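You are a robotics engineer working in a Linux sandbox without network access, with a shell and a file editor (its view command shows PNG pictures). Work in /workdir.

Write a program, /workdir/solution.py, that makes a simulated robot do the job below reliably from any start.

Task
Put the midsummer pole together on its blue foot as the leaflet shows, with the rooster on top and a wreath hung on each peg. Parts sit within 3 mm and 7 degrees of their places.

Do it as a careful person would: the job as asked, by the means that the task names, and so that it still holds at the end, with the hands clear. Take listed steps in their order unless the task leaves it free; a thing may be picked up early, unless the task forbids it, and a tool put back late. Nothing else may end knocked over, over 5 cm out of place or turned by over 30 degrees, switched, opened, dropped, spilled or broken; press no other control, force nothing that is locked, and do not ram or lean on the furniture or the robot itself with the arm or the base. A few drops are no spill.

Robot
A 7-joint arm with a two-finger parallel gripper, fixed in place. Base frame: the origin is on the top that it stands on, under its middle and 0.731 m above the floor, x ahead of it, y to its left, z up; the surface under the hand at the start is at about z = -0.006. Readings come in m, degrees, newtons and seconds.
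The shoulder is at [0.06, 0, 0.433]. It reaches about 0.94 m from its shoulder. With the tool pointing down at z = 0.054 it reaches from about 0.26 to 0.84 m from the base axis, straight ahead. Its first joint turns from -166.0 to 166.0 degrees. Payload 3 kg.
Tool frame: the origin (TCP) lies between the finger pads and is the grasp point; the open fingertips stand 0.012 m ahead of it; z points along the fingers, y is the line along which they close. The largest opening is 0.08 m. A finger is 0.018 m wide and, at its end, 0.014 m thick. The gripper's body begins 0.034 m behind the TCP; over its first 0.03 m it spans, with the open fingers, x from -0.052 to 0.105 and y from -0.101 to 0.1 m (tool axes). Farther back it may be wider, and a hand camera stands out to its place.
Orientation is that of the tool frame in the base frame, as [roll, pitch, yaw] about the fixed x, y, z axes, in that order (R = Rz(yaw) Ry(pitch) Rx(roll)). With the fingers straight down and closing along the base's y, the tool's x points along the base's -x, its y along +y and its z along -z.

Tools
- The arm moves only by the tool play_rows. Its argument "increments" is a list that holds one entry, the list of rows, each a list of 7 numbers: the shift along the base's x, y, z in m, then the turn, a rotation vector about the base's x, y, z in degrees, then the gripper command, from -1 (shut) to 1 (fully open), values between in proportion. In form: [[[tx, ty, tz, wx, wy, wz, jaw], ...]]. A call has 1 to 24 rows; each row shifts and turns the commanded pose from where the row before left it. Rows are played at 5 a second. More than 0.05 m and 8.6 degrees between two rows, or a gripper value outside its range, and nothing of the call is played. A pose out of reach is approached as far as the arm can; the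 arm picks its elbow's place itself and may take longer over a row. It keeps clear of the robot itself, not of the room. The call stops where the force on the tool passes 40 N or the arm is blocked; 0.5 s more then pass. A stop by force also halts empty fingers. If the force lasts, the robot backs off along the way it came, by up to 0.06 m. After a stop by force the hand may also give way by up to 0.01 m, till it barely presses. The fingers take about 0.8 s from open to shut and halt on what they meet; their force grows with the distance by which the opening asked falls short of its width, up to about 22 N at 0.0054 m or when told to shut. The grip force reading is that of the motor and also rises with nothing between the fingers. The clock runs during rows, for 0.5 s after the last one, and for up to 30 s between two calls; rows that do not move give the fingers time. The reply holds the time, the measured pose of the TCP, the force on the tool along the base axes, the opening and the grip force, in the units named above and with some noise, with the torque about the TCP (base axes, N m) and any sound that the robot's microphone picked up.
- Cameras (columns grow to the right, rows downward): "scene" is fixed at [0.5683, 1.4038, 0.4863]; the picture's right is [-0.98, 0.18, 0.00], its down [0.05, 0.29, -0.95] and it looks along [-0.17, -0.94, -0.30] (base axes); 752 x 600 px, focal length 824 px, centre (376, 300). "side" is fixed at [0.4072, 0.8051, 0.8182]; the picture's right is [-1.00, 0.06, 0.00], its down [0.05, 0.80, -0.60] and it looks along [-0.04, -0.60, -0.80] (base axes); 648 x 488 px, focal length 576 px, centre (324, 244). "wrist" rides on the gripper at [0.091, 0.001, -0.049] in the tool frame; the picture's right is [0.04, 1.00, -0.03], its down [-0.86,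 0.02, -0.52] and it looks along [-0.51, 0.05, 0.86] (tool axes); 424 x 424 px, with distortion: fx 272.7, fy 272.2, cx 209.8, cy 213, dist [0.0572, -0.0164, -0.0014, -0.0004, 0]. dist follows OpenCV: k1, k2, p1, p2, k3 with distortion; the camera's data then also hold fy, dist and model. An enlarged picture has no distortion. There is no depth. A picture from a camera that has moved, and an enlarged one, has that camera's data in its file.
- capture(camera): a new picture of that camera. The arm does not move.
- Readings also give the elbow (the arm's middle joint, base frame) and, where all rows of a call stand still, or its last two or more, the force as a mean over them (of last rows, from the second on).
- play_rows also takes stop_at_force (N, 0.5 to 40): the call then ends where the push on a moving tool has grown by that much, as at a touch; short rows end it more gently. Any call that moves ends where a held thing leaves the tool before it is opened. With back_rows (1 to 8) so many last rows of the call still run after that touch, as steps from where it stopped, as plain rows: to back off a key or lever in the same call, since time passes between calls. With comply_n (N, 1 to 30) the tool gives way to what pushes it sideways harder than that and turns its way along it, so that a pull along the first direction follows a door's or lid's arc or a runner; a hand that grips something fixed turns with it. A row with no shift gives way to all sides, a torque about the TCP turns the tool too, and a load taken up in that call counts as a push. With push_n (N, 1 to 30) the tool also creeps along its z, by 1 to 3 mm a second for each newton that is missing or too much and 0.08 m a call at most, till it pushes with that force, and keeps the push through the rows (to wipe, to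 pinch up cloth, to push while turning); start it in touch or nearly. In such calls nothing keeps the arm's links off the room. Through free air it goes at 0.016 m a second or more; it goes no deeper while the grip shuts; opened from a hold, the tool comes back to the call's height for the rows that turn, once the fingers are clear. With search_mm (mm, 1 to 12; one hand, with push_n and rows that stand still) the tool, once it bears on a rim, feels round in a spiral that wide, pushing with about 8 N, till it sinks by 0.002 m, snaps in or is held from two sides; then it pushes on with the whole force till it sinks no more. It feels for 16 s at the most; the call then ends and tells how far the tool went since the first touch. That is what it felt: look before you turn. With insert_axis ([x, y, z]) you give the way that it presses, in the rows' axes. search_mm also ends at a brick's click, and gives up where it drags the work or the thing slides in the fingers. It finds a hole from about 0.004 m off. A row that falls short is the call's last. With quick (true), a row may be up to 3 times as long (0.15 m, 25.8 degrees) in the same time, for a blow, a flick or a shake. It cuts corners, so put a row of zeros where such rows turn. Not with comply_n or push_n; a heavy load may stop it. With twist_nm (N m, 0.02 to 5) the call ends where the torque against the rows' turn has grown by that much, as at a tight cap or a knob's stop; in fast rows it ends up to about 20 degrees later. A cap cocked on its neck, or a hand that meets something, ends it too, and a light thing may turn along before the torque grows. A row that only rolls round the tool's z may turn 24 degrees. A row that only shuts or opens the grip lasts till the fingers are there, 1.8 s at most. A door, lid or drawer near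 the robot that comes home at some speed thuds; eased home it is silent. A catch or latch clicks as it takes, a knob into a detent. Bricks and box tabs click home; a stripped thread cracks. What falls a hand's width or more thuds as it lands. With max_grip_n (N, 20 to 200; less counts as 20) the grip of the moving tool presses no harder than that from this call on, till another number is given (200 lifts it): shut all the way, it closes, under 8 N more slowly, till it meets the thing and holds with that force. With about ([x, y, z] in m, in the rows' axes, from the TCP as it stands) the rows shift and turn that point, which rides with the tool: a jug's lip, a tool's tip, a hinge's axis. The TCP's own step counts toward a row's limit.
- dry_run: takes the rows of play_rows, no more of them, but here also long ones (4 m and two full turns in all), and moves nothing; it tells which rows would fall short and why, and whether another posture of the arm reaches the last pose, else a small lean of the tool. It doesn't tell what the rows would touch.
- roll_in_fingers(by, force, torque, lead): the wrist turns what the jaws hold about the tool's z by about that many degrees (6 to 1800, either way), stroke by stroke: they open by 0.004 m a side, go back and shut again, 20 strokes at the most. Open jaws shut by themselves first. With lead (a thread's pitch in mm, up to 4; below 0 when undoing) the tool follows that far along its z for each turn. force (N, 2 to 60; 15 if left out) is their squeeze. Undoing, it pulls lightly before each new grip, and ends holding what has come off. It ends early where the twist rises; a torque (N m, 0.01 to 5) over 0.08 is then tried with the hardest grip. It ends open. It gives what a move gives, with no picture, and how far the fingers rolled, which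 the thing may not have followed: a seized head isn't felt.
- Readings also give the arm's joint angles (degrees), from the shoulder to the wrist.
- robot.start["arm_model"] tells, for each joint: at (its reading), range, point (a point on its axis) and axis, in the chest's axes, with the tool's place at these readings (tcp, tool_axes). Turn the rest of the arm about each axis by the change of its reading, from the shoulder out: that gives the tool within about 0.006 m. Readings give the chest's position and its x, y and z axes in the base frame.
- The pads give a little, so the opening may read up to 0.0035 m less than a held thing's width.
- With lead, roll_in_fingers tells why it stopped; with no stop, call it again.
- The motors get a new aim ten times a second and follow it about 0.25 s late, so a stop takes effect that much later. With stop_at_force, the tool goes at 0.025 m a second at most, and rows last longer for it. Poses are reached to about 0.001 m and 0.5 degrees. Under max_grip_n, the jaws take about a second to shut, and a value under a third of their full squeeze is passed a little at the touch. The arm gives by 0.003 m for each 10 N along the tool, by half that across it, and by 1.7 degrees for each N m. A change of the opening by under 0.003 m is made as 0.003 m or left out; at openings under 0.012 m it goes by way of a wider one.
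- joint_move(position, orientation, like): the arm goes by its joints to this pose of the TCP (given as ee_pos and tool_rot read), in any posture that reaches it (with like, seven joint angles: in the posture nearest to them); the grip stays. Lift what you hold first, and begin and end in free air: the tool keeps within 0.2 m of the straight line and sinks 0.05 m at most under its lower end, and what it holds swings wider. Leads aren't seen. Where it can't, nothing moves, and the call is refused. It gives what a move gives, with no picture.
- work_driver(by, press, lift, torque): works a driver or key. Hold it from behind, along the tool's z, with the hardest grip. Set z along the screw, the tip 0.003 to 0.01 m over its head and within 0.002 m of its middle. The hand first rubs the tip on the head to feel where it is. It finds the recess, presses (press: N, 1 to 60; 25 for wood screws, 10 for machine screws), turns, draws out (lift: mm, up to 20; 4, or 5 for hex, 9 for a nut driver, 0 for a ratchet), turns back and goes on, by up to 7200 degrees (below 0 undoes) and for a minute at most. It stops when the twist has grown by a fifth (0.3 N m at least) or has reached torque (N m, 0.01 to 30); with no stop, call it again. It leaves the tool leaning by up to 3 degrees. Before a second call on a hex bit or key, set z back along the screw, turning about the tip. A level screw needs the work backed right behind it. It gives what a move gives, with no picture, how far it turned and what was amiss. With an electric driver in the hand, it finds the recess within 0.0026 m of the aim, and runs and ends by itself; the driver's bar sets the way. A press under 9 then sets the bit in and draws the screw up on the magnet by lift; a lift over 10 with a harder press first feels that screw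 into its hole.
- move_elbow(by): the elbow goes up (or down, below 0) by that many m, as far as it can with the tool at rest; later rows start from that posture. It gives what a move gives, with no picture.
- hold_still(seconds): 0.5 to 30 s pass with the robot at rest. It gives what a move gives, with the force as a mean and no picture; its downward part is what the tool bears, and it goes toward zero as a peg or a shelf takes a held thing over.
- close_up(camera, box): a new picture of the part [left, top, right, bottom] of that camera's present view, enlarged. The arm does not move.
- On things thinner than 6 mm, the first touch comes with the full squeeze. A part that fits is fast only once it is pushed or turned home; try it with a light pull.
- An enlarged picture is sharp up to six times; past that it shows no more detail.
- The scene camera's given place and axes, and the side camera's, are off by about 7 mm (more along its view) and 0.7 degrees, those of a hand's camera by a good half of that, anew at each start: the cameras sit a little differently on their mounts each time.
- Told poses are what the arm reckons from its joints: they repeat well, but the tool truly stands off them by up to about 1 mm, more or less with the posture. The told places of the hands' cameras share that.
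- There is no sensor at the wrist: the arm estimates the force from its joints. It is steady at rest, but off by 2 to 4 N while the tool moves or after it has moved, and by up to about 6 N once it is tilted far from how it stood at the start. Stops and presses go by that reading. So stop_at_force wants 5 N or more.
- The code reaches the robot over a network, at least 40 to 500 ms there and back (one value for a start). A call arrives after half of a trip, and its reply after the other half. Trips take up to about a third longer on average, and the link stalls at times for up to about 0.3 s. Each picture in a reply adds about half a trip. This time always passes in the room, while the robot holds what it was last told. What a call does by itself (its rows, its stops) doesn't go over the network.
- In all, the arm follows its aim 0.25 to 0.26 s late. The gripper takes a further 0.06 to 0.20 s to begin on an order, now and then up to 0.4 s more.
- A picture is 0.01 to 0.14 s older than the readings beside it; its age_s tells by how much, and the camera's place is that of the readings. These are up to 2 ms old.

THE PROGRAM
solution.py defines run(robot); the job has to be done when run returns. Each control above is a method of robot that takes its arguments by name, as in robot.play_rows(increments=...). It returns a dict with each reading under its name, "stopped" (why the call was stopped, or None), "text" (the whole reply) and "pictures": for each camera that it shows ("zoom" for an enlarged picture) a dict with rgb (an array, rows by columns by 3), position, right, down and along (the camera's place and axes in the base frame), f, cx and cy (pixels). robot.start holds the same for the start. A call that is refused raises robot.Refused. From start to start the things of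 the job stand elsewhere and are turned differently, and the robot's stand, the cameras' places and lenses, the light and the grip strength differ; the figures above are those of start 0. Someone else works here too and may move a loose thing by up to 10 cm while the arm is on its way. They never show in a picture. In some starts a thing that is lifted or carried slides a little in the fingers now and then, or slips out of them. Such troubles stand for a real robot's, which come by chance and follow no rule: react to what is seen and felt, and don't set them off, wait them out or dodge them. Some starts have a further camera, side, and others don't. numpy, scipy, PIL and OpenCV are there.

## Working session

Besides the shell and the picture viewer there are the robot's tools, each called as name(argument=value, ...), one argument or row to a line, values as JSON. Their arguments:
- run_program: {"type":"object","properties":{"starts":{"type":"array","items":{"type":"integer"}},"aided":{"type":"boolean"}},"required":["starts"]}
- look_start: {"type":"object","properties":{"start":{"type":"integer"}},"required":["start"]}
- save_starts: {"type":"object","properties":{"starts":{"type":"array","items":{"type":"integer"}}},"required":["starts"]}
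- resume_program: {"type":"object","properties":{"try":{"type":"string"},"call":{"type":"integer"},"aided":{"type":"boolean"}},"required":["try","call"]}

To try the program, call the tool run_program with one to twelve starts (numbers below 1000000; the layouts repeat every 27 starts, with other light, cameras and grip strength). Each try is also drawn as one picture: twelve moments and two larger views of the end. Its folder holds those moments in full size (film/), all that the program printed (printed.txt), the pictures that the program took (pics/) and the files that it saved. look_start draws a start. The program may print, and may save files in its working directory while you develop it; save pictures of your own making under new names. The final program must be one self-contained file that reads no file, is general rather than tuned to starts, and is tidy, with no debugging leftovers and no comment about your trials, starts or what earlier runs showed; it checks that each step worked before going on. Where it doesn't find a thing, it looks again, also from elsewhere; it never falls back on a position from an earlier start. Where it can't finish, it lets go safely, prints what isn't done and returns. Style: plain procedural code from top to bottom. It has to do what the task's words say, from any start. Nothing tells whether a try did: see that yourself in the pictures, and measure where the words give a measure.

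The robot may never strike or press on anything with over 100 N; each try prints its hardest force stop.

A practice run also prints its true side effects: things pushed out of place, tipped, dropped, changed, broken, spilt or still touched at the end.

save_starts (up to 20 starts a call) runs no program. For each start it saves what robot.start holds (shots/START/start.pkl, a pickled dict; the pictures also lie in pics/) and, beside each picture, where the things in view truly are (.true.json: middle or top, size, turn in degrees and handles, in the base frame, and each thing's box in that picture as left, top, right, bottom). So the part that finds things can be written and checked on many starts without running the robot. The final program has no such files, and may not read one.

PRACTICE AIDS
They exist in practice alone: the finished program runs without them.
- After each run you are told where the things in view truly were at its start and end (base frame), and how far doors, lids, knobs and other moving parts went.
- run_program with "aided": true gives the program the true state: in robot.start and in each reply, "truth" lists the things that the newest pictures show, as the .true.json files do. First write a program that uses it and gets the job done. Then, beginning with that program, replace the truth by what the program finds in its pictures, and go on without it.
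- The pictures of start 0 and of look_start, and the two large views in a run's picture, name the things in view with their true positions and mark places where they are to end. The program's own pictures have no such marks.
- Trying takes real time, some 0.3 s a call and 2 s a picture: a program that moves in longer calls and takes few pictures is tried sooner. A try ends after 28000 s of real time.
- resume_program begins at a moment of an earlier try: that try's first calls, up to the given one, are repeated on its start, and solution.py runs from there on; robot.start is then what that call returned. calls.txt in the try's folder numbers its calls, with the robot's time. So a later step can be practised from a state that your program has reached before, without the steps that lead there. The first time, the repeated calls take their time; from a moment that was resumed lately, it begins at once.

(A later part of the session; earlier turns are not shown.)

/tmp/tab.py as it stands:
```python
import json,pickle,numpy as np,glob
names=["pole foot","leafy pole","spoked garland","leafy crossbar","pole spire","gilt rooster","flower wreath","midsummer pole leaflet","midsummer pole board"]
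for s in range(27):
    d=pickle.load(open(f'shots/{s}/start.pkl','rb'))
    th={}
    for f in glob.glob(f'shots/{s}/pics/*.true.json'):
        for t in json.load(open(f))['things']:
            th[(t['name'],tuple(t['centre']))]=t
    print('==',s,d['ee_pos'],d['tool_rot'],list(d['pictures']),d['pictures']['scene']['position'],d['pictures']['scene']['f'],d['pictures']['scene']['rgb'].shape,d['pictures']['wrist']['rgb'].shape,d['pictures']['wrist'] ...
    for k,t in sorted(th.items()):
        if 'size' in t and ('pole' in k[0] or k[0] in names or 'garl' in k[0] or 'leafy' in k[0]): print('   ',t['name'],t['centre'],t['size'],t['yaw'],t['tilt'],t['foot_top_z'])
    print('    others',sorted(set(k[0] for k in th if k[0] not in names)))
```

```bash
cd /workdir && python3 -c "
from PIL import Image
for n in ['scene0','scene1','scene2','side0','wrist0']: Image.open(f'v/m_{n}.jpg').save(f'v/m_{n}.png')"; python3 /tmp/tab.py | tail -n +171 | cut -c1-150 | sed 's/\[0\.0[0-9]*, 0\.0[0-9]*, 0\.[0-9]*\] \(-\?[0-9]*\.0\)/\1/' | grep -v others | cut -c1-75
```

```text
== 15 [0.2459, -0.4182, 0.2516] [-180.0, 0.0, -180.0] ['scene', 'wrist', 's
    flower wreath [0.49, -0.373, 0.025] 140.0 90 [-0.001, 0.051]
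    flower wreath [0.523, -0.482, 0.025] 115.0 90 [-0.001, 0.051]
    gilt rooster [0.527, -0.302, 0.02] -150.0 0 [-0.001, 0.041]
    leafy crossbar [0.247, -0.144, 0.006] [0.164, 0.04, 0.015] 135.0 0 [-0.
    leafy pole [0.377, -0.105, 0.08] 129.0 0 [-0.001, 0.162]
    midsummer pole board [0.423, -0.248, 0.006] [0.56, 0.22, 0.026] -51.0 0
    pole foot [0.426, -0.259, 0.019] -39.0 0 [-0.001, 0.039]
    pole spire [0.552, -0.425, 0.03] 68.0 0 [-0.001, 0.062]
    spoked garland [0.292, -0.073, 0.006] 111.0 0 [-0.001, 0.013]
== 16 [0.4174, 0.1519, 0.248] [-180.0, 0.0, -179.9] ['scene', 'wrist', 'sid
    flower wreath [0.627, 0.093, 0.027] 178.0 90 [0.0, 0.053]
    flower wreath [0.721, 0.115, 0.027] -17.0 90 [0.0, 0.053]
    gilt rooster [0.725, 0.213, 0.021] 135.0 0 [0.0, 0.042]
    leafy crossbar [0.309, 0.081, 0.008] [0.164, 0.04, 0.015] 31.0 0 [0.0, 
    leafy pole [0.342, 0.205, 0.082] 4.0 0 [0.0, 0.163]
    midsummer pole board [0.48, 0.147, 0.007] [0.56, 0.22, 0.026] -2.0 0 [-
    midsummer pole leaflet [0.563, 0.505, 0.127] [0.42, 0.193, 0.265] 1.0 0
    pole foot [0.487, 0.149, 0.02] 88.0 0 [0.0, 0.04]
    pole spire [0.661, 0.239, 0.032] 5.0 0 [0.0, 0.063]
    spoked garland [0.28, 0.221, 0.007] 158.0 0 [0.0, 0.014]
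== 17 [0.3033, -0.3202, 0.2993] [179.9, -0.1, 180.0] ['scene', 'wrist', 'si
    flower wreath [0.089, -0.652, 0.031] 91.0 90 [0.005, 0.057]
    flower wreath [0.129, -0.564, 0.031] -94.0 90 [0.005, 0.057]
    gilt rooster [0.215, -0.626, 0.026] 125.0 0 [0.005, 0.047]
    leafy crossbar [0.084, -0.235, 0.012] [0.164, 0.04, 0.015] 81.0 0 [0.00
    leafy pole [0.233, -0.279, 0.086] 92.0 0 [0.005, 0.168]
    midsummer pole board [0.157, -0.427, 0.012] [0.56, 0.22, 0.026] -90.0 0
    midsummer pole leaflet [0.483, -0.471, 0.132] [0.42, 0.193, 0.265] -84.
    pole foot [0.163, -0.438, 0.025] -99.0 0 [0.005, 0.045]
    pole spire [0.235, -0.449, 0.036] 105.0 0 [0.005, 0.068]
    spoked garland [0.235, -0.148, 0.012] 114.0 0 [0.005, 0.019]
== 18 [0.4816, -0.0575, 0.2812] [-180.0, 0.0, 179.9] ['scene', 'wrist', 'si
    flower wreath [0.565, 0.138, 0.028] -174.0 90 [0.001, 0.054]
    flower wreath [0.657, 0.148, 0.028] -174.0 90 [0.001, 0.054]
    gilt rooster [0.504, 0.25, 0.022] 132.0 0 [0.001, 0.043]
    leafy crossbar [0.226, 0.095, 0.009] [0.164, 0.04, 0.015] -6.0 0 [0.001
    leafy pole [0.27, 0.185, 0.083] 19.0 0 [0.001, 0.164]
    midsummer pole board [0.413, 0.171, 0.008] [0.56, 0.22, 0.026] 6.0 0 [-
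    pole foot [0.415, 0.152, 0.021] 42.0 0 [0.001, 0.041]
    pole spire [0.561, 0.171, 0.033] -61.0 0 [0.001, 0.064]
    spoked garland [0.369, 0.253, 0.008] 25.0 0 [0.001, 0.015]
== 19 [0.1045, -0.4849, 0.3451] [-179.9, 0.0, -180.0] ['scene', 'wrist', 's
    flower wreath [0.088, -0.569, 0.029] 111.0 90 [0.003, 0.055]
    flower wreath [0.099, -0.665, 0.029] 82.0 90 [0.003, 0.055]
    gilt rooster [0.203, -0.322, 0.024] -118.0 0 [0.003, 0.045]
    leafy crossbar [0.048, -0.242, 0.01] [0.164, 0.04, 0.015] 94.0 0 [0.003
    leafy pole [0.176, -0.272, 0.084] 10.0 0 [0.003, 0.166]
    midsummer pole board [0.142, -0.418, 0.01] [0.56, 0.22, 0.026] -82.0 0 
    midsummer pole leaflet [0.463, -0.434, 0.13] [0.42, 0.193, 0.265] -90.0
    pole foot [0.091, -0.386, 0.023] -79.0 0 [0.003, 0.043]
    pole spire [0.21, -0.494, 0.034] -103.0 0 [0.003, 0.066]
    spoked garland [0.168, -0.208, 0.01] 99.0 0 [0.003, 0.017]
== 20 [0.4577, 0.1594, 0.3085] [180.0, -0.1, -180.0] ['scene', 'wrist', 'si
    flower wreath [0.528, -0.273, 0.024] -41.0 90 [-0.003, 0.05]
    flower wreath [0.594, -0.351, 0.024] 140.0 90 [-0.003, 0.05]
    gilt rooster [0.639, -0.288, 0.018] -99.0 0 [-0.003, 0.039]
    leafy crossbar [0.272, -0.056, 0.005] [0.164, 0.04, 0.015] 107.0 0 [-0.
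    leafy pole [0.373, -0.025, 0.079] -135.0 0 [-0.003, 0.16]
    midsummer pole leaflet [0.664, 0.069, 0.124] [0.42, 0.193, 0.265] -37.0
    pole foot [0.48, -0.174, 0.017] -112.0 0 [-0.003, 0.037]
    pole spire [0.447, -0.051, 0.029] -42.0 0 [-0.003, 0.06]
    spoked garland [0.266, 0.062, 0.004] 73.0 0 [-0.003, 0.011]
== 21 [0.5459, 0.1029, 0.2765] [-180.0, 0.0, -180.0] ['scene', 'wrist', 'si
    flower wreath [0.46, -0.414, 0.027] 128.0 90 [0.001, 0.054]
    flower wreath [0.506, -0.513, 0.027] 115.0 90 [0.001, 0.054]
    gilt rooster [0.498, -0.38, 0.022] 148.0 0 [0.001, 0.043]
    leafy crossbar [0.25, -0.144, 0.009] [0.164, 0.04, 0.015] 139.0 0 [0.00
    leafy pole [0.349, -0.105, 0.083] -142.0 0 [0.001, 0.164]
    midsummer pole leaflet [0.717, -0.102, 0.128] [0.42, 0.193, 0.265] -49.
    pole foot [0.441, -0.295, 0.021] 130.0 0 [0.001, 0.041]
    pole spire [0.697, -0.403, 0.027] 78.0 0 [-0.005, 0.058]
    spoked garland [0.352, 0.004, 0.006] -163.0 8 [-0.006, 0.018]
== 22 [-0.1238, -0.4979, 0.2986] [179.9, 0.0, 180.0] ['scene', 'wrist', 'si
    flower wreath [0.037, -0.724, 0.029] 86.0 90 [0.002, 0.055]
    flower wreath [0.065, -0.617, 0.029] 89.0 90 [0.002, 0.055]
    gilt rooster [0.216, -0.663, 0.023] 148.0 0 [0.002, 0.044]
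    leafy crossbar [0.041, -0.274, 0.01] [0.164, 0.04, 0.015] -76.0 0 [0.00
    leafy pole [0.177, -0.332, 0.084] 91.0 0 [0.002, 0.165]
    midsummer pole board [0.119, -0.471, 0.009] [0.56, 0.22, 0.026] -91.0 0
    pole foot [0.106, -0.455, 0.022] -137.0 0 [0.002, 0.042]
    pole spire [0.139, -0.748, 0.034] -103.0 0 [0.002, 0.065]
    spoked garland [0.169, -0.219, 0.009] 38.0 0 [0.002, 0.016]
== 23 [0.5252, -0.1117, 0.2849] [-180.0, 0.0, -180.0] ['scene', 'wrist', 's
    flower wreath [0.461, -0.378, 0.03] 131.0 90 [0.004, 0.056]
    flower wreath [0.488, -0.472, 0.03] 148.0 90 [0.004, 0.056]
    gilt rooster [0.506, -0.355, 0.025] -171.0 0 [0.004, 0.046]
    leafy crossbar [0.205, -0.131, 0.011] [0.164, 0.04, 0.015] 152.0 0 [0.0
    leafy pole [0.326, -0.099, 0.085] -48.0 0 [0.004, 0.167]
    midsummer pole board [0.38, -0.24, 0.011] [0.56, 0.22, 0.026] -48.0 0 [
    midsummer pole leaflet [0.691, -0.081, 0.13] [0.42, 0.193, 0.265] -47.0
    pole foot [0.378, -0.231, 0.024] -99.0 0 [0.004, 0.044]
    pole spire [0.323, -0.151, 0.035] -93.0 0 [0.004, 0.067]
    spoked garland [0.294, 0.01, 0.011] 125.0 0 [0.004, 0.018]
== 24 [0.0931, -0.4763, 0.3027] [180.0, 0.0, 180.0] ['scene', 'wrist', 'sid
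    flower wreath [0.05, -0.185, 0.024] -52.0 90 [-0.002, 0.051]
    flower wreath [0.079, -0.279, 0.024] -34.0 90 [-0.002, 0.051]
    gilt rooster [-0.027, -0.213, 0.019] -42.0 0 [-0.002, 0.04]
    leafy crossbar [0.33, -0.517, 0.006] [0.164, 0.04, 0.015] -52.0 0 [-0.0
    leafy pole [0.203, -0.554, 0.08] 126.0 0 [-0.002, 0.161]
    midsummer pole board [0.155, -0.412, 0.005] [0.56, 0.22, 0.026] 130.0 0
    midsummer pole leaflet [-0.136, -0.581, 0.125] [0.42, 0.193, 0.265] 136
    pole foot [0.128, -0.398, 0.018] -74.0 0 [-0.002, 0.038]
    pole spire [0.042, -0.337, 0.03] 4.0 0 [-0.002, 0.061]
    spoked garland [0.273, -0.637, 0.005] -175.0 0 [-0.002, 0.012]
== 25 [0.4549, -0.0454, 0.3409] [-180.0, -0.2, 180.0] ['scene', 'wrist', 's
    flower wreath [0.464, -0.349, 0.025] 129.0 90 [-0.001, 0.051]
    flower wreath [0.509, -0.447, 0.025] 134.0 90 [-0.001, 0.051]
    gilt rooster [0.468, -0.248, 0.02] -119.0 0 [-0.001, 0.041]
    leafy crossbar [0.2, -0.132, 0.006] [0.164, 0.04, 0.015] 142.0 0 [-0.00
    leafy pole [0.325, -0.111, 0.08] -144.0 0 [-0.001, 0.162]
    midsummer pole board [0.386, -0.221, 0.006] [0.56, 0.22, 0.026] -46.0 0
    midsummer pole leaflet [0.656, -0.05, 0.125] [0.42, 0.193, 0.265] -55.0
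    pole foot [0.387, -0.186, 0.019] -156.0 0 [-0.001, 0.039]
    pole spire [0.497, -0.267, 0.03] -162.0 0 [-0.001, 0.062]
    spoked garland [0.267, 0.02, 0.006] -170.0 0 [-0.001, 0.013]
== 26 [0.3908, -0.3507, 0.3139] [-180.0, 0.0, 179.8] ['scene', 'wrist', 'si
    flower wreath [0.472, -0.299, 0.028] -43.0 90 [0.002, 0.054]
    flower wreath [0.539, -0.363, 0.028] 137.0 90 [0.002, 0.054]
    gilt rooster [0.45, -0.116, 0.023] 156.0 0 [0.002, 0.044]
    leafy crossbar [0.227, -0.061, 0.009] [0.164, 0.04, 0.015] 133.0 0 [0.0
    leafy pole [0.336, -0.025, 0.083] -43.0 0 [0.002, 0.165]
    midsummer pole board [0.399, -0.161, 0.009] [0.56, 0.22, 0.026] -43.0 0
    pole foot [0.364, -0.193, 0.022] 53.0 0 [0.002, 0.042]
    pole spire [0.624, -0.329, 0.033] -92.0 0 [0.002, 0.065]
    spoked garland [0.263, 0.078, 0.009] 105.0 0 [0.002, 0.016]
```

View /workdir/v/m_scene0.jpg

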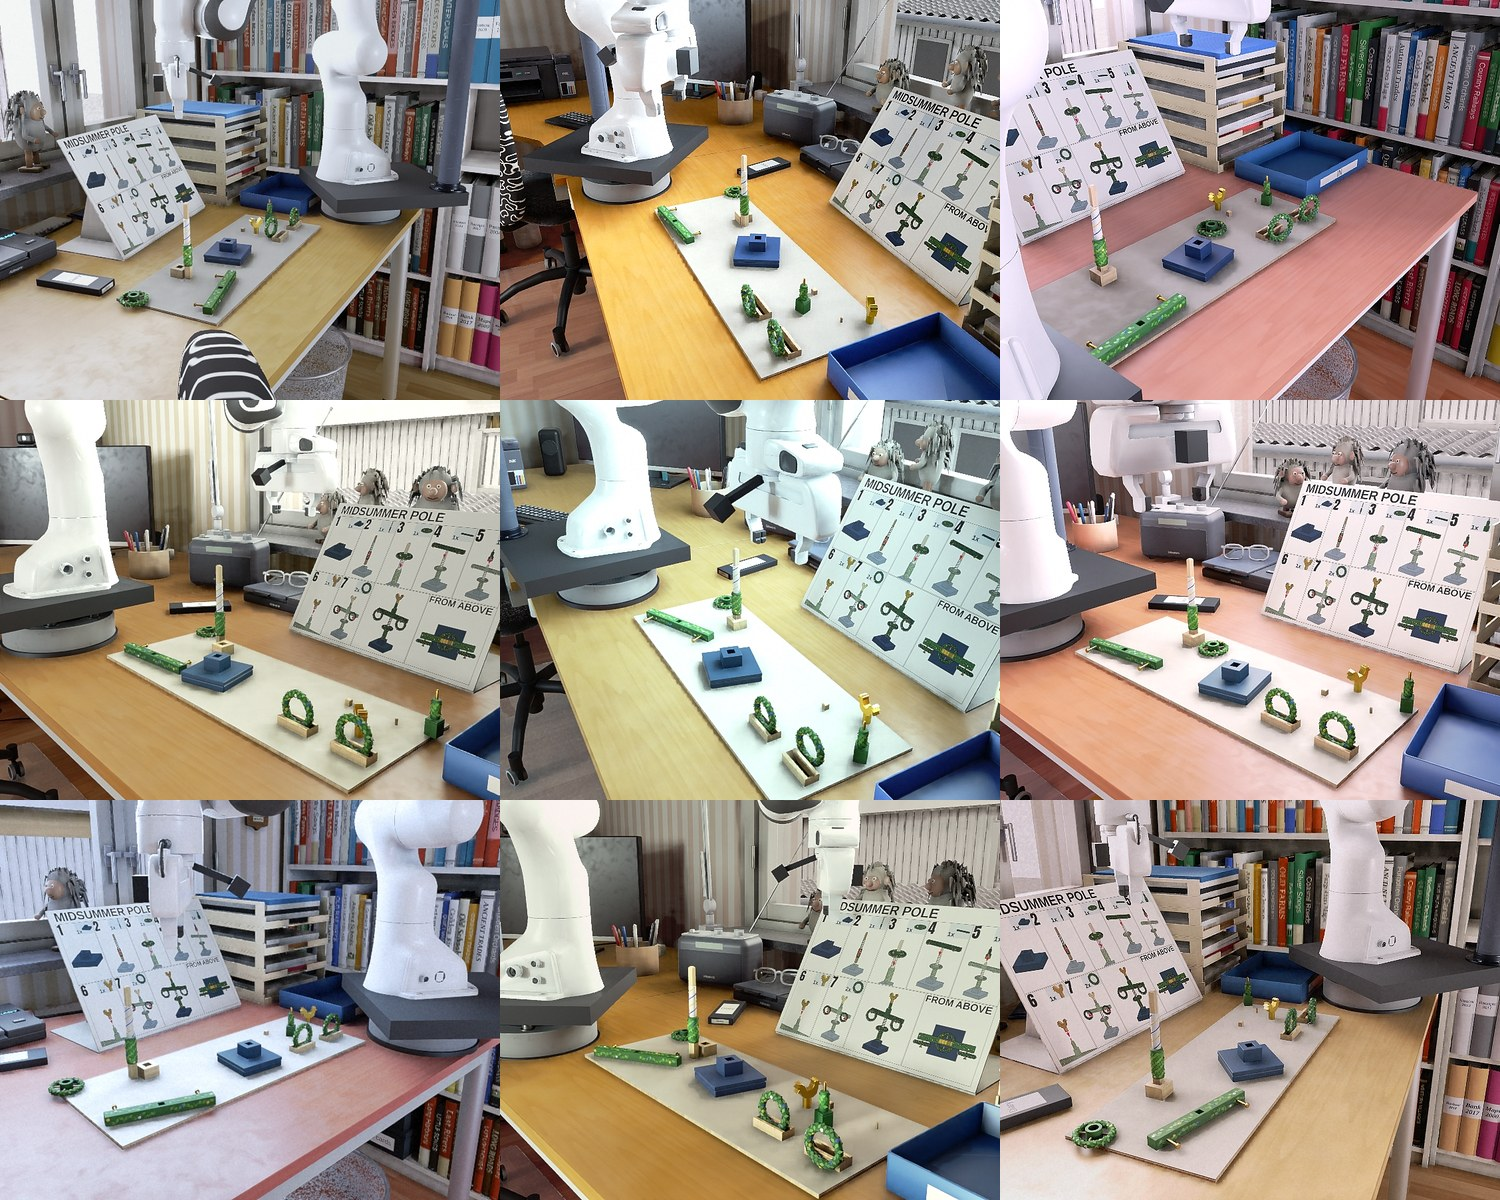

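```bash
cd /workdir && cat > solution.py <<'E'
import numpy as np
def run(robot):
    st=robot.start
    print(st.keys())
    tr=st['truth']
    print(tr)
    def proj(c,p):
        d=np.array(p)-c['position']
        return np.array([c['cx']+c['f']*d@c['right']/(d@c['along']), c['cy']+c['f']*d@c['down']/(d@c['along'])])
    things = tr if isinstance(tr,list) else tr['things']
    for t in things:
        if t['name'] in ("pole foot","leafy pole","spoked garland","leafy crossbar","pole spire","gilt rooster","flower wreath"):
            for cam in ('scene','side'):
                c=st['pictures'][cam]
                u=proj(c,t['centre'])
                r=max(t['size'])*0.7*c['f']/np.linalg.norm(np.array(t['centre'])-c['position'])
                r=max(r,40)
                try:
                    o=robot.close_up(camera=cam,box=[int(u[0]-r),int(u[1]-r),int(u[0]+r),int(u[1]+r)])
                    z=o['pictures']['zoom']
                    print(t['name'],cam,u,r,{k:(v if k!='rgb' else v.shape) for k,v in z.items()})
                except robot.Refused as e: print(e)
    print(o['text'])
    for box in ([400,110,752,420],[420,130,580,260],[560,140,752,290],[400,220,560,360],[540,250,740,410]):
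        robot.close_up(camera='scene',box=box)
E
```

```text
(no output)
```

run_program(
  starts=[5],
  aided=true,
)

```text
start 5: the program ran to its end; ended at 12 s after 21 calls; force stops 0; side effects: none; picture: runs/003_start5/film.png
truly, at the start (base frame, m): pole foot middle [0.454, 0.129, 0.018], turned -75.0 degrees; leafy pole middle [0.28, 0.194, 0.079], turned -178.0 degrees; spoked garland middle [0.332, 0.195, 0.005], turned -30.0 degrees; leafy crossbar middle [0.235, 0.062, 0.005], turned 10.0 degrees; pole spire middle [0.685, 0.25, 0.029], turned 116.0 degrees; gilt rooster middle [0.602, 0.248, 0.019], turned 72.0 degrees; flower wreath middle [0.572, 0.1, 0.024], turned -178.0 degrees; flower wreath middle [0.664, 0.103, 0.024], turned -178.0 degrees; midsummer pole board middle [0.422, 0.144, 0.005], turned 2.0 degrees
truly, at the end (base frame, m): pole foot middle [0.454, 0.129, 0.018], turned -75.0 degrees; leafy pole middle [0.28, 0.194, 0.079], turned -178.0 degrees; spoked garland middle [0.332, 0.195, 0.005], turned -30.0 degrees; leafy crossbar middle [0.235, 0.062, 0.005], turned 10.0 degrees; pole spire middle [0.685, 0.25, 0.029], turned 116.0 degrees; gilt rooster middle [0.602, 0.248, 0.019], turned 72.0 degrees; flower wreath middle [0.572, 0.1, 0.024], turned -178.0 degrees; flower wreath middle [0.664, 0.103, 0.024], turned -178.0 degrees; midsummer pole board middle [0.422, 0.144, 0.005], turned 2.0 degrees
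956] 43.41724364811574 {'position': array([ 1.0019, -0.4085,  0.4374]), 'right': array([0.7287, 0.6848, 0.    ]), 'down': array([ 0.2362, -0.2514, -0.9386]), 'along': array([-0.6428,  0.684 , -0.3449]), 'f': 5684.4, 'cx': -1193.0, 'cy': -717.2, 'age_s': 0.125, 'rgb': (600, 752, 3)}
pole spire side [430.95474116 328.18724363] 40 {'position': array([ 1.0488, -0.2995,  1.0831]), 'right': array([0.6339, 0.7734, 0.    ]), 'down': array([ 0.6094, -0.4994, -0.6158]), 'along': array([-0.4763,  0.3904, -0.7879]), 'f': 4089.3, 'cx': -322.6, 'cy': -268.4, 'age_s': 0.098, 'rgb': (488, 648, 3)}
gilt rooster scene [529.28976784 429.10450006] 40 {'position': array([ 1.0019, -0.4085,  0.4374]), 'right': array([0.7287, 0.6848, 0.    ]), 'down': array([ 0.2362, -0.2514, -0.9386]), 'along': array([-0.6428,  0.684 , -0.3449]), 'f': 6181.8, 'cx': -771.5, 'cy': -667.5, 'age_s': 0.101, 'rgb': (600, 752, 3)}
gilt rooster side [398.3081424  302.07036148] 40 {'position': array([ 1.0488, -0.2995,  1.0831]), 'right': array([0.6339, 0.7734, 0.    ]), 'down': array([ 0.6094, -0.4994, -0.6158]), 'along': array([-0.4763,  0.3904, -0.7879]), 'f': 4089.3, 'cx': -127.4, 'cy': -109.8, 'age_s': 0.11, 'rgb': (488, 648, 3)}
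flower wreath scene [413.57227248 470.5274206 ] 40 {'position': array([ 1.0019, -0.4085,  0.4374]), 'right': array([0.7287, 0.6848, 0.    ]), 'down': array([ 0.2362, -0.2514, -0.9386]), 'along': array([-0.6428,  0.684 , -0.3449]), 'f': 6181.8, 'cx': 98.5, 'cy': -975.0, 'age_s': 0.11, 'rgb': (600, 752, 3)}
flower wreath side [327.70557297 333.26789137] 40 {'position': array([ 1.0488, -0.2995,  1.0831]), 'right': array([0.6339, 0.7734, 0.    ]), 'down': array([ 0.6094, -0.4994, -0.6158]), 'along': array([-0.4763,  0.3904, -0.7879]), 'f': 4089.3, 'cx': 305.7, 'cy': -298.9, 'age_s': 0.093, 'rgb': (488, 648, 3)}
flower wreath scene [496.84260038 508.60711134] 41.355065967684745 {'position': array([ 1.0019, -0.4085,  0.4374]), 'right': array([0.7287, 0.6848, 0.    ]), 'down': array([ 0.2362, -0.2514, -0.9386]), 'along': array([-0.6428,  0.684 , -0.3449]), 'f': 6031.0, 'cx': -505.7, 'cy': -1222.0, 'age_s': 0.109, 'rgb': (600, 752, 3)}
flower wreath side [362.44136139 367.64462987] 40 {'position': array([ 1.0488, -0.2995,  1.0831]), 'right': array([0.6339, 0.7734, 0.    ]), 'down': array([ 0.6094, -0.4994, -0.6158]), 'along': array([-0.4763,  0.3904, -0.7879]), 'f': 4089.3, 'cx': 92.2, 'cy': -506.3, 'age_s': 0.105, 'rgb': (488, 648, 3)}
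6.10 times; it has an f, cx and cy of its own
```

```bash
cd /workdir && ls runs/003_start5 runs/003_start5/pics; cat runs/003_start5/calls.txt | head -5; tail -3 runs/003_start5/printed.txt; cat > mont.py <<'E'
import sys
from PIL import Image
out=sys.argv[1]; cols=int(sys.argv[2]); w=int(sys.argv[3]); fs=sys.argv[4:]
ims=[Image.open(f).convert('RGB') for f in fs]
h=max(int(w*i.height/i.width) for i in ims)
rows=(len(ims)+cols-1)//cols
M=Image.new('RGB',(w*cols,h*rows))
for k,i in enumerate(ims): M.paste(i.resize((w,int(w*i.height/i.width)),Image.LANCZOS),(k%cols*w,k//cols*h))
M.save(out,quality=90)
E
```

```text
runs/003_start5:
calls.txt
film
film.png
pics
printed.txt
solution.py

runs/003_start5/pics:
000_scene.json
000_scene.png
000_side.json
000_side.png
000_wrist.json
000_wrist.png
001_zoom.json
001_zoom.png
002_zoom.json
002_zoom.png
003_zoom.json
003_zoom.png
004_zoom.json
004_zoom.png
005_zoom.json
005_zoom.png
006_zoom.json
006_zoom.png
007_zoom.json
007_zoom.png
008_zoom.json
008_zoom.png
009_zoom.json
009_zoom.png
010_zoom.json
010_zoom.png
012_zoom.json
012_zoom.png
013_zoom.json
013_zoom.png
014_zoom.json
014_zoom.png
015_zoom.json
015_zoom.png
016_zoom.json
016_zoom.png
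017_zoom.json
017_zoom.png
018_zoom.json
018_zoom.png
019_zoom.json
019_zoom.png
020_zoom.json
020_zoom.png
022_zoom.json
022_zoom.png
023_zoom.json
023_zoom.png
1 0.2 s close_up
2 0.8 s close_up
3 1.3 s close_up
4 1.9 s close_up
5 2.5 s close_up
flower wreath scene [496.84260038 508.60711134] 41.355065967684745 {'position': array([ 1.0019, -0.4085,  0.4374]), 'right': array([0.7287, 0.6848, 0.    ]), 'down': array([ 0.2362, -0.2514, -0.9386]), 'along': array([-0.6428,  0.684 , -0.3449]), 'f': 6031.0, 'cx': -505.7, 'cy': -1222.0, 'age_s': 0.109, 'rgb': (600, 752, 3)}
flower wreath side [362.44136139 367.64462987] 40 {'position': array([ 1.0488, -0.2995,  1.0831]), 'right': array([0.6339, 0.7734, 0.    ]), 'down': array([ 0.6094, -0.4994, -0.6158]), 'along': array([-0.4763,  0.3904, -0.7879]), 'f': 4089.3, 'cx': 92.2, 'cy': -506.3, 'age_s': 0.105, 'rgb': (488, 648, 3)}
6.10 times; it has an f, cx and cy of its own
```

```bash
cd /workdir/runs/003_start5/pics && python3 ../../../mont.py /workdir/v/a.jpg 2 752 019_zoom.png 020_zoom.png 022_zoom.png 023_zoom.png; python3 ../../../mont.py /workdir/v/b.jpg 3 600 001_zoom.png 003_zoom.png 005_zoom.png 007_zoom.png 009_zoom.png 012_zoom.png 014_zoom.png 008_zoom.png 006_zoom.png
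```

```text
(no output)
```

View /workdir/v/a.jpg

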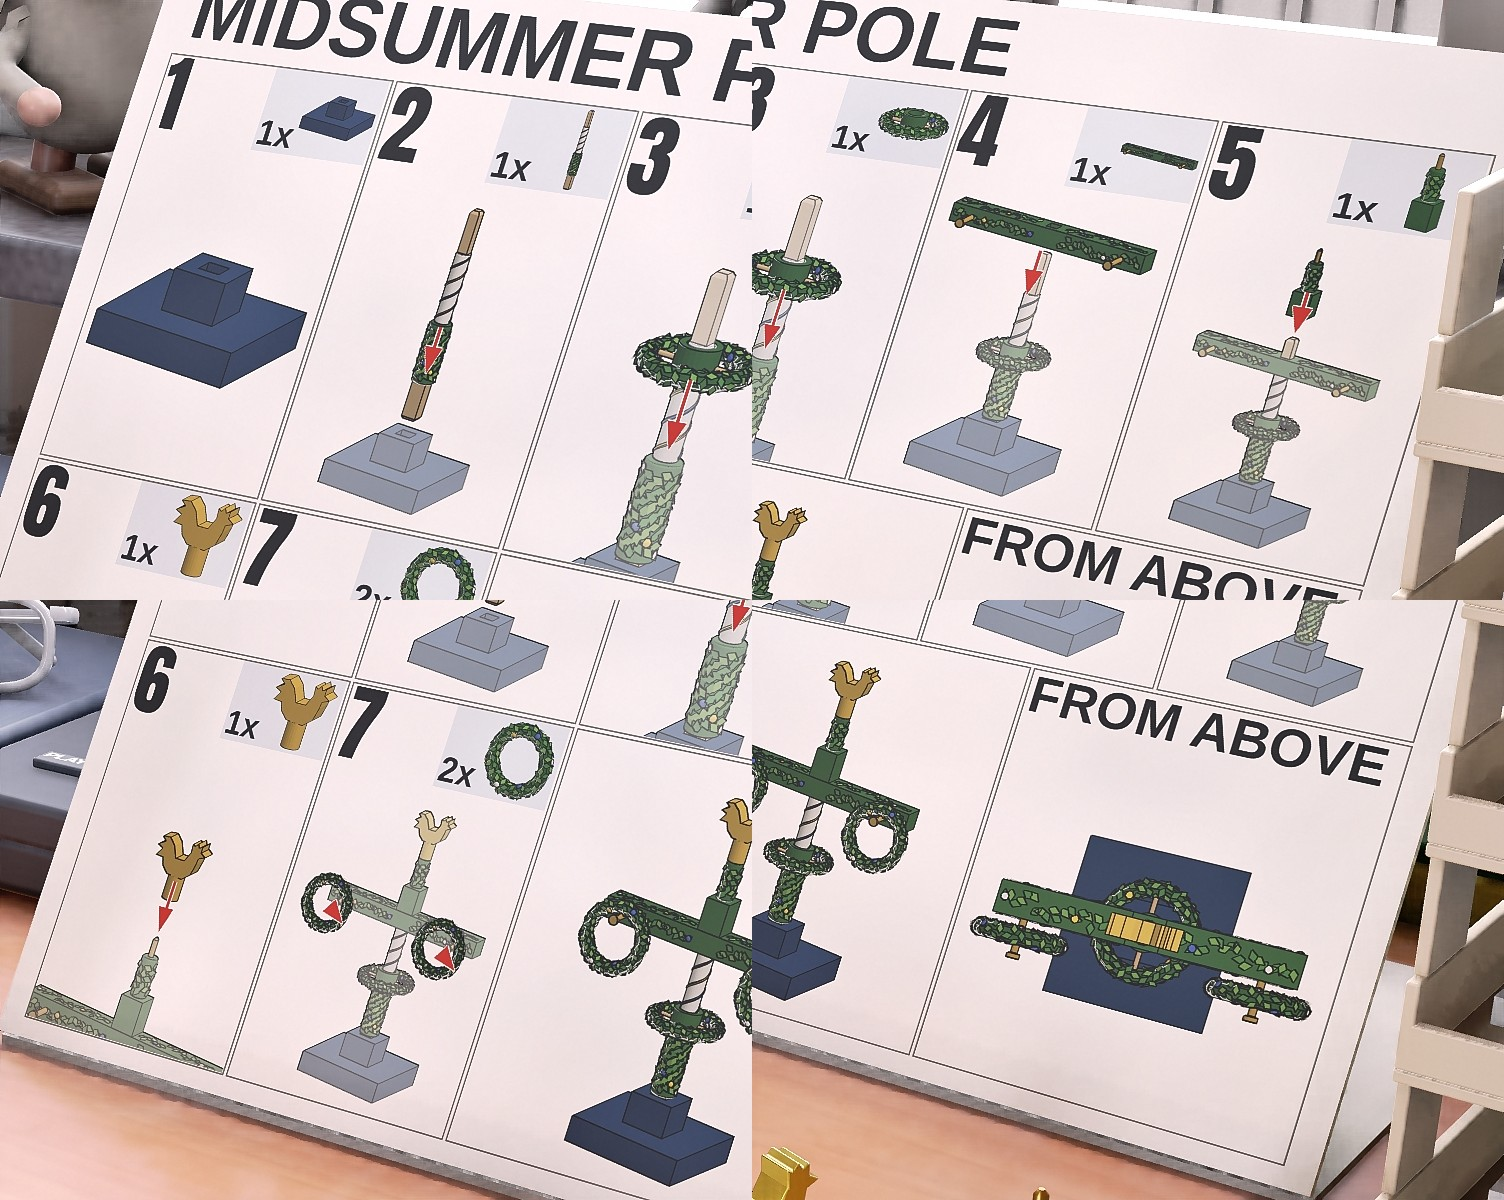

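View /workdir/v/b.jpg

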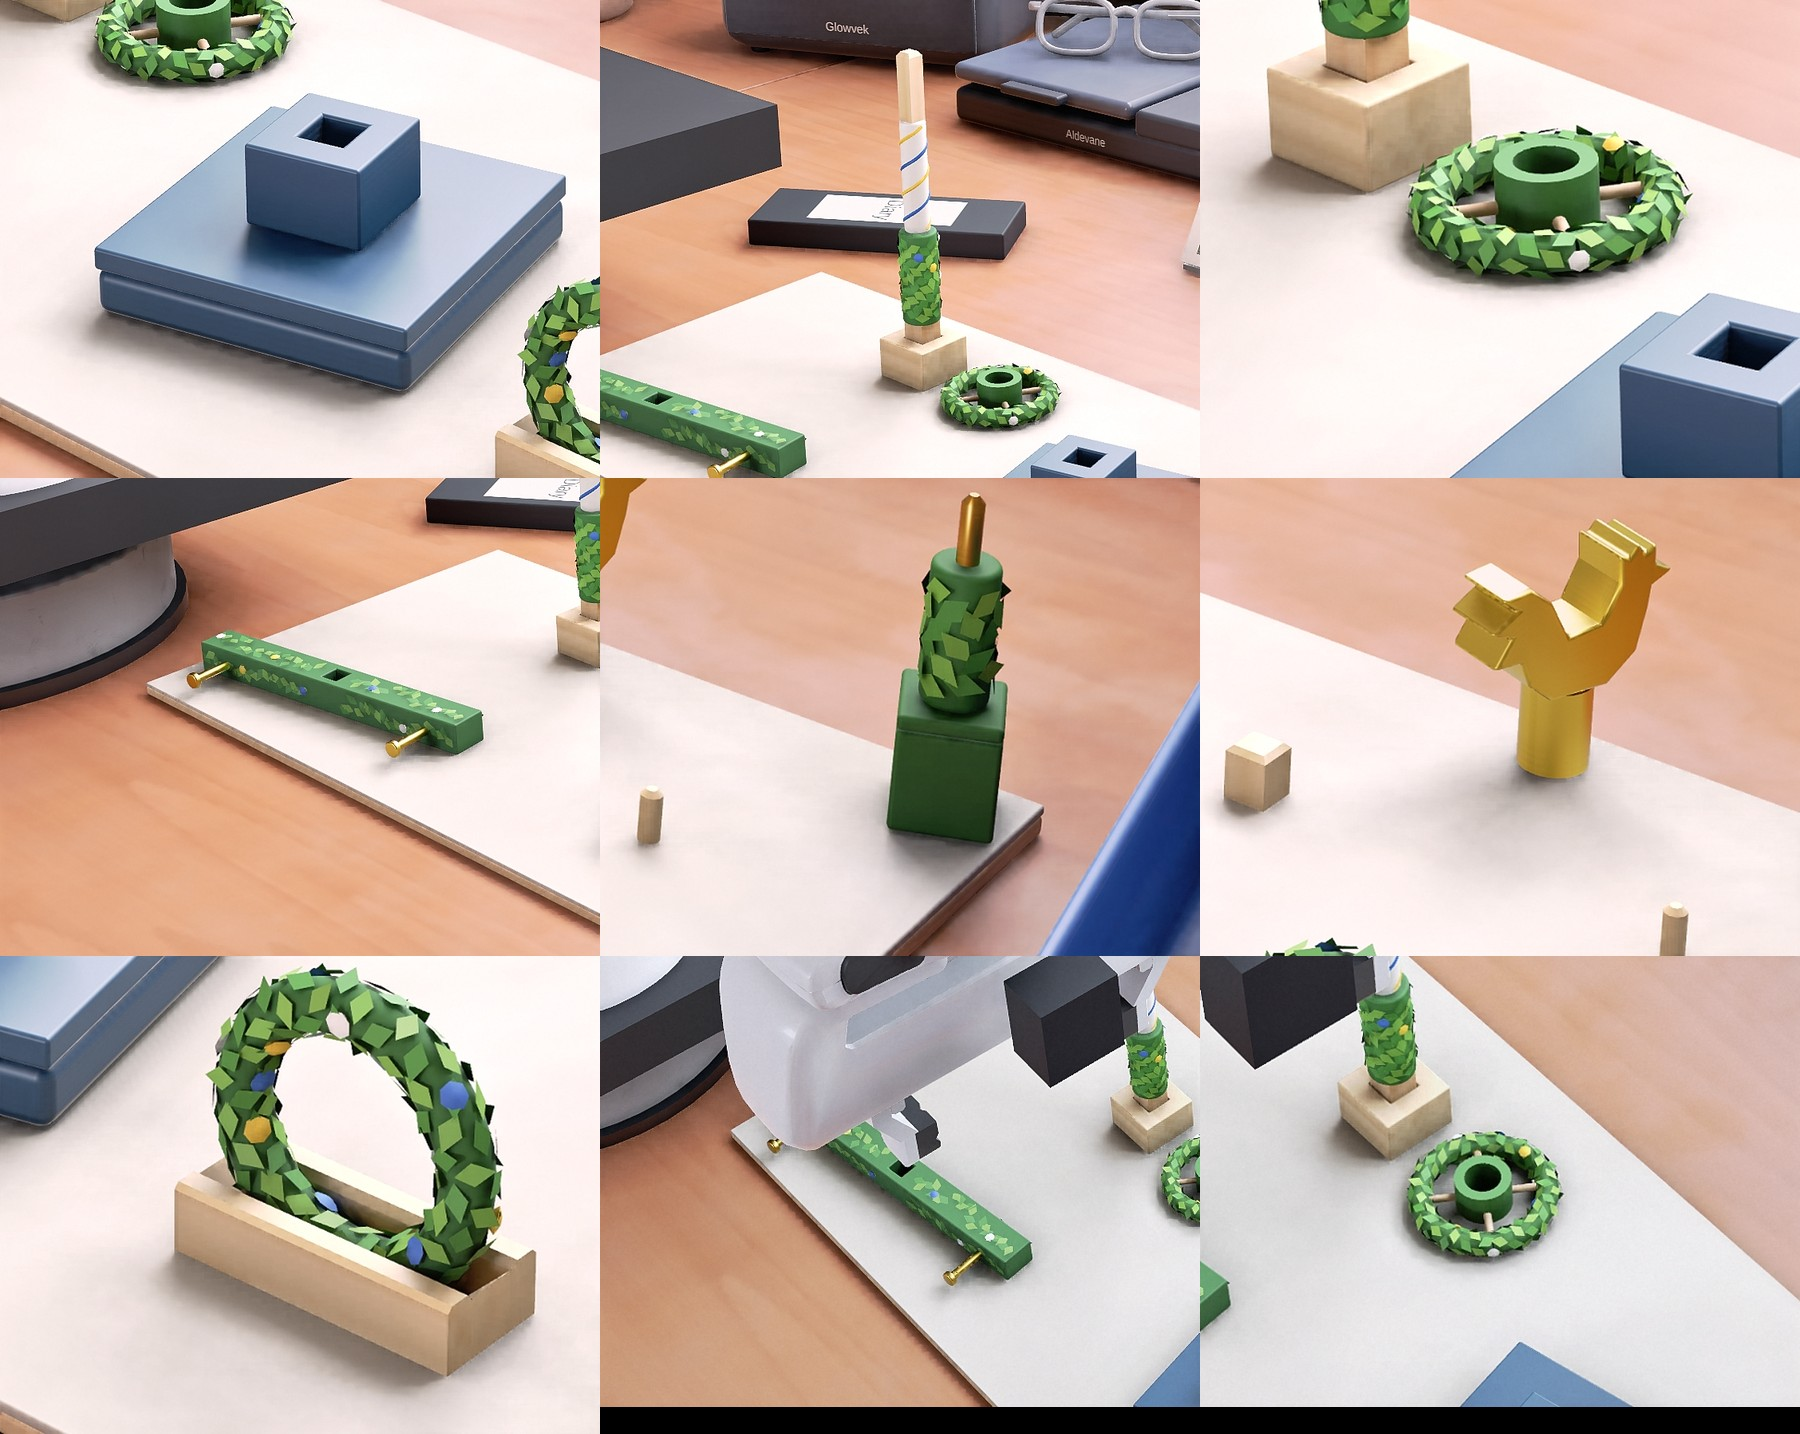

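```bash
cd /workdir && cat > lib0.py <<'E'
import numpy as np, pickle, time
from scipy.spatial.transform import Rotation as Rot
def pose(o):
    return np.array(o['ee_pos'],float), Rot.from_euler('xyz',o['tool_rot'],degrees=True).as_matrix()
def down(yaw,tilt=0):
    # tool x points along heading yaw; tilt about tool y
    c,s=np.cos(np.radians(yaw)),np.sin(np.radians(yaw))
    R=np.array([[c,s,0],[s,-c,0],[0,0,-1.]])
    return R@Rot.from_euler('y',tilt,degrees=True).as_matrix()
class S: pass
def init(robot):
    S.robot=robot; S.o=robot.start; S.p,S.R=pose(S.o); S.jaw=1.0; S.log=[]
def move(p,R=None,jaw=None,step=0.04,**kw):
    if R is None: R=S.R
    if jaw is not None: S.jaw=jaw
    p=np.array(p,float)
    d=p-S.p; w=Rot.from_matrix(R@S.R.T).as_rotvec(degrees=True)
    n=int(max(1,np.ceil(np.linalg.norm(d)/step),np.ceil(np.linalg.norm(w)/8)))
    rows=[[*(d/n),*(w/n),S.jaw]]*n
    for i in range(0,n,24):
        t=time.time()
        S.o=S.robot.play_rows(increments=[[[float(x) for x in r] for r in rows[i:i+24]]],**kw)
        if S.o['stopped']: print('STOP',S.o['stopped']); break
    S.p,S.R=p,R
    q,Q=pose(S.o)
    print('move',np.round(p,4),'err',np.round((q-p)*1000,2),np.round(Rot.from_matrix(Q@R.T).as_rotvec(degrees=True),2),'t',S.o['clock'],'real',round(time.time()-t,2),list(S.o.get('pictures',{})),S.o['joint angles'])
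    return S.o
def thing(name,k=0):
    return [t for t in S.robot.start['truth'] if t['name']==name][k]
E
cat lib0.py > solution.py; cat >> solution.py <<'E'
def run(robot):
    init(robot)
    print(thing('pole foot'))
    c=np.array(thing('pole foot')['centre'])
    o=move([c[0],c[1],0.3])
    print(o['text']); print(o.keys())
    t=time.time(); o=robot.capture(camera='wrist'); print(time.time()-t); print(o['text']); print(o.keys(), o['pictures']['wrist']['position'])
    t=time.time(); o=robot.close_up(camera='wrist',box=[0,0,424,424]); print(time.time()-t); print(o['text']); print({k:(v if k!='rgb' else v.shape) for k,v in o['pictures']['zoom'].items()})
    o=robot.close_up(camera='wrist',box=[100,200,312,412]);print(o['text']); print({k:(v if k!='rgb' else v.shape) for k,v in o['pictures']['zoom'].items()})
    try:
        o=robot.close_up(camera='wrist',box=[100,300,312,512]);print(o['text']); print({k:(v if k!='rgb' else v.shape) for k,v in o['pictures']['zoom'].items()})
    except robot.Refused as e: print('refused',e)
    o=robot.dry_run(increments=[[[-0.3,-0.1,-0.25,0,0,0,1],[0,0,0,0,0,170,1]]]); print(o['text'],o.keys())
    o=robot.dry_run(increments=[[[0.1,-0.1,-0.05,0,0,0,1]]]); print(o['text'],o.keys())
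    move([c[0],c[1],0.3],down(90))
    move([c[0],c[1],0.3],down(180))
    move([c[0],c[1],0.3],down(270))
    o=robot.hold_still(seconds=0.5); print(o['text'])
    o=robot.capture(camera='scene')
    o=robot.joint_move(position=[c[0],c[1],0.2],orientation=[180,0,180]); print(o['text'])
    o=robot.capture(camera='scene')
E
```

```text
(no output)
```

run_program(
  starts=[5],
  aided=true,
)

```text
start 5: the program ran to its end; ended at 20 s after 14 calls; force stops 0; side effects: none; picture: runs/004_start5/film.png
truly, at the start (base frame, m): pole foot middle [0.454, 0.129, 0.018], turned -75.0 degrees; leafy pole middle [0.28, 0.194, 0.079], turned -178.0 degrees; spoked garland middle [0.332, 0.195, 0.005], turned -30.0 degrees; leafy crossbar middle [0.235, 0.062, 0.005], turned 10.0 degrees; pole spire middle [0.685, 0.25, 0.029], turned 116.0 degrees; gilt rooster middle [0.602, 0.248, 0.019], turned 72.0 degrees; flower wreath middle [0.572, 0.1, 0.024], turned -178.0 degrees; flower wreath middle [0.664, 0.103, 0.024], turned -178.0 degrees; midsummer pole board middle [0.422, 0.144, 0.005], turned 2.0 degrees
truly, at the end (base frame, m): pole foot middle [0.454, 0.129, 0.018], turned -75.0 degrees; leafy pole middle [0.28, 0.194, 0.079], turned -178.0 degrees; spoked garland middle [0.332, 0.195, 0.005], turned -30.0 degrees; leafy crossbar middle [0.235, 0.062, 0.005], turned 10.0 degrees; pole spire middle [0.685, 0.25, 0.029], turned 116.0 degrees; gilt rooster middle [0.602, 0.248, 0.019], turned 72.0 degrees; flower wreath middle [0.572, 0.1, 0.024], turned -178.0 degrees; flower wreath middle [0.664, 0.103, 0.024], turned -178.0 degrees; midsummer pole board middle [0.422, 0.144, 0.005], turned 2.0 degrees; midsummer pole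 leaflet middle [0.476, 0.495, 0.125], turned 3.0 degrees; pocket diary middle [0.112, 0.313, 0.0], turned -57.0 degrees
st axes: [[1.0, 0.0, 0.0], [0.0, 1.0, 0.0], [0.0, 0.0, 1.0]]
dict_keys(['stopped', 'text', 'clock', 'ee_pos', 'tool_rot', 'force', 'torque', 'width', 'finger_force', 'joint angles', 'elbow', "joints allow a turn about the tool's z of", 'chest position', 'chest axes', 'truth', 'pictures'])
0.731889009475708
taken
dict_keys(['stopped', 'text', 'taken', 'truth', 'pictures']) [0.3689 0.1244 0.3459]
0.7169134616851807
1.05 times; it has an f, cx and cy of its own
{'position': array([0.3689, 0.1241, 0.3458]), 'right': array([0.035 , 0.9991, 0.0247]), 'down': array([ 0.7928, -0.0429,  0.6079]), 'along': array([ 0.6084, -0.0016, -0.7936]), 'f': 268.4, 'cx': 211.8, 'cy': 211.8, 'age_s': 0.128, 'rgb': (424, 424, 3)}
2.03 times; it has an f, cx and cy of its own
{'position': array([0.3689, 0.1241, 0.3458]), 'right': array([0.035 , 0.9991, 0.0247]), 'down': array([ 0.7928, -0.0428,  0.6079]), 'along': array([ 0.6085, -0.0017, -0.7936]), 'f': 518.5, 'cx': 223.1, 'cy': 29.6, 'age_s': 0.097, 'rgb': (424, 424, 3)}
refused 512 is not a number from 0 to 424
would fall short: row 1, 2 (row 1: joint 4 at its end (1 is at the shoulder); short by 0.174 m and 0.0 degrees; no clear posture reaches the last pose from here) dict_keys(['stopped', 'text', 'would fall short', 'truth', 'pictures'])
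every row is in reach dict_keys(['stopped', 'text', 'every row is in reach', 'truth', 'pictures'])
move [0.454 0.129 0.3  ] err [-0.1 -0.1  0. ] [ 0.1 -0.1 -0.3] t 7.4 real 2.2 [] [-0.4, -10.9, 19.1, 152.2, 5.9, 38.1, 104.1]
move [0.454 0.129 0.3  ] err [ 0.1  0.1 -0.3] [ 0.3 -0.2  0.2] t 10.7 real 2.31 [] [9.1, -10.4, 9.3, 152.4, 3.1, 37.7, 15.6]
move [0.454 0.129 0.3  ] err [ 0.2 -0.1 -0.5] [0.1 0.3 0.4] t 14.0 real 2.13 [] [18.0, -10.0, 0.1, 152.0, 0.3, 38.3, -72.5]
clock: 15.3
ee_pos: [0.4542, 0.1287, 0.2995]
tool_rot: [179.7, 0.1, -89.9]
force: [-0.3, 1.2, 1.0]
mean force: [-0.32, 1.18, 1.06]
torque: [-0.03, -0.21, 0.06]
width: 0.08
finger_force: 0.0
joint angles: [17.9, -10.0, 0.1, 152.0, 0.3, 38.3, -72.3]
elbow: [0.0852, 0.008, 0.7588]
chest position: [-0.0, -0.0003, 0.4331]
chest axes: [[1.0, 0.0, 0.0], [0.0, 1.0, 0.0], [0.0, 0.0, 1.0]]
clock: 18.8
ee_pos: [0.4537, 0.1292, 0.1996]
tool_rot: [-179.8, 0.0, 180.0]
force: [0.4, 2.7, 1.2]
torque: [-0.18, -0.05, -0.11]
width: 0.08
finger_force: 0.1
joint angles: [84.2, 14.4, -60.0, 152.0, 31.6, 24.0, -4.4]
elbow: [0.1431, 0.1109, 0.729]
chest position: [-0.0, -0.0003, 0.4331]
chest axes: [[1.0, 0.0, 0.0], [0.0, 1.0, 0.0], [0.0, 0.0, 1.0]]
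```

save_starts(
  starts=[27,28,29,30,31,32,33,1000,1001,1002,50003],
)

```text
shots/27: start.pkl, pics/000_scene.true.json, pics/000_wrist.true.json, pics/000_side.true.json
shots/28: start.pkl, pics/000_scene.true.json, pics/000_wrist.true.json, pics/000_side.true.json
shots/29: start.pkl, pics/000_scene.true.json, pics/000_wrist.true.json, pics/000_side.true.json
shots/30: start.pkl, pics/000_scene.true.json, pics/000_wrist.true.json, pics/000_side.true.json
shots/31: start.pkl, pics/000_scene.true.json, pics/000_wrist.true.json, pics/000_side.true.json
shots/32: start.pkl, pics/000_scene.true.json, pics/000_wrist.true.json, pics/000_side.true.json
shots/33: start.pkl, pics/000_scene.true.json, pics/000_wrist.true.json, pics/000_side.true.json
shots/1000: start.pkl, pics/000_scene.true.json, pics/000_wrist.true.json, pics/000_side.true.json
shots/1001: start.pkl, pics/000_scene.true.json, pics/000_wrist.true.json, pics/000_side.true.json
shots/1002: start.pkl, pics/000_scene.true.json, pics/000_wrist.true.json, pics/000_side.true.json
shots/50003: start.pkl, pics/000_scene.true.json, pics/000_wrist.true.json, pics/000_side.true.json
```

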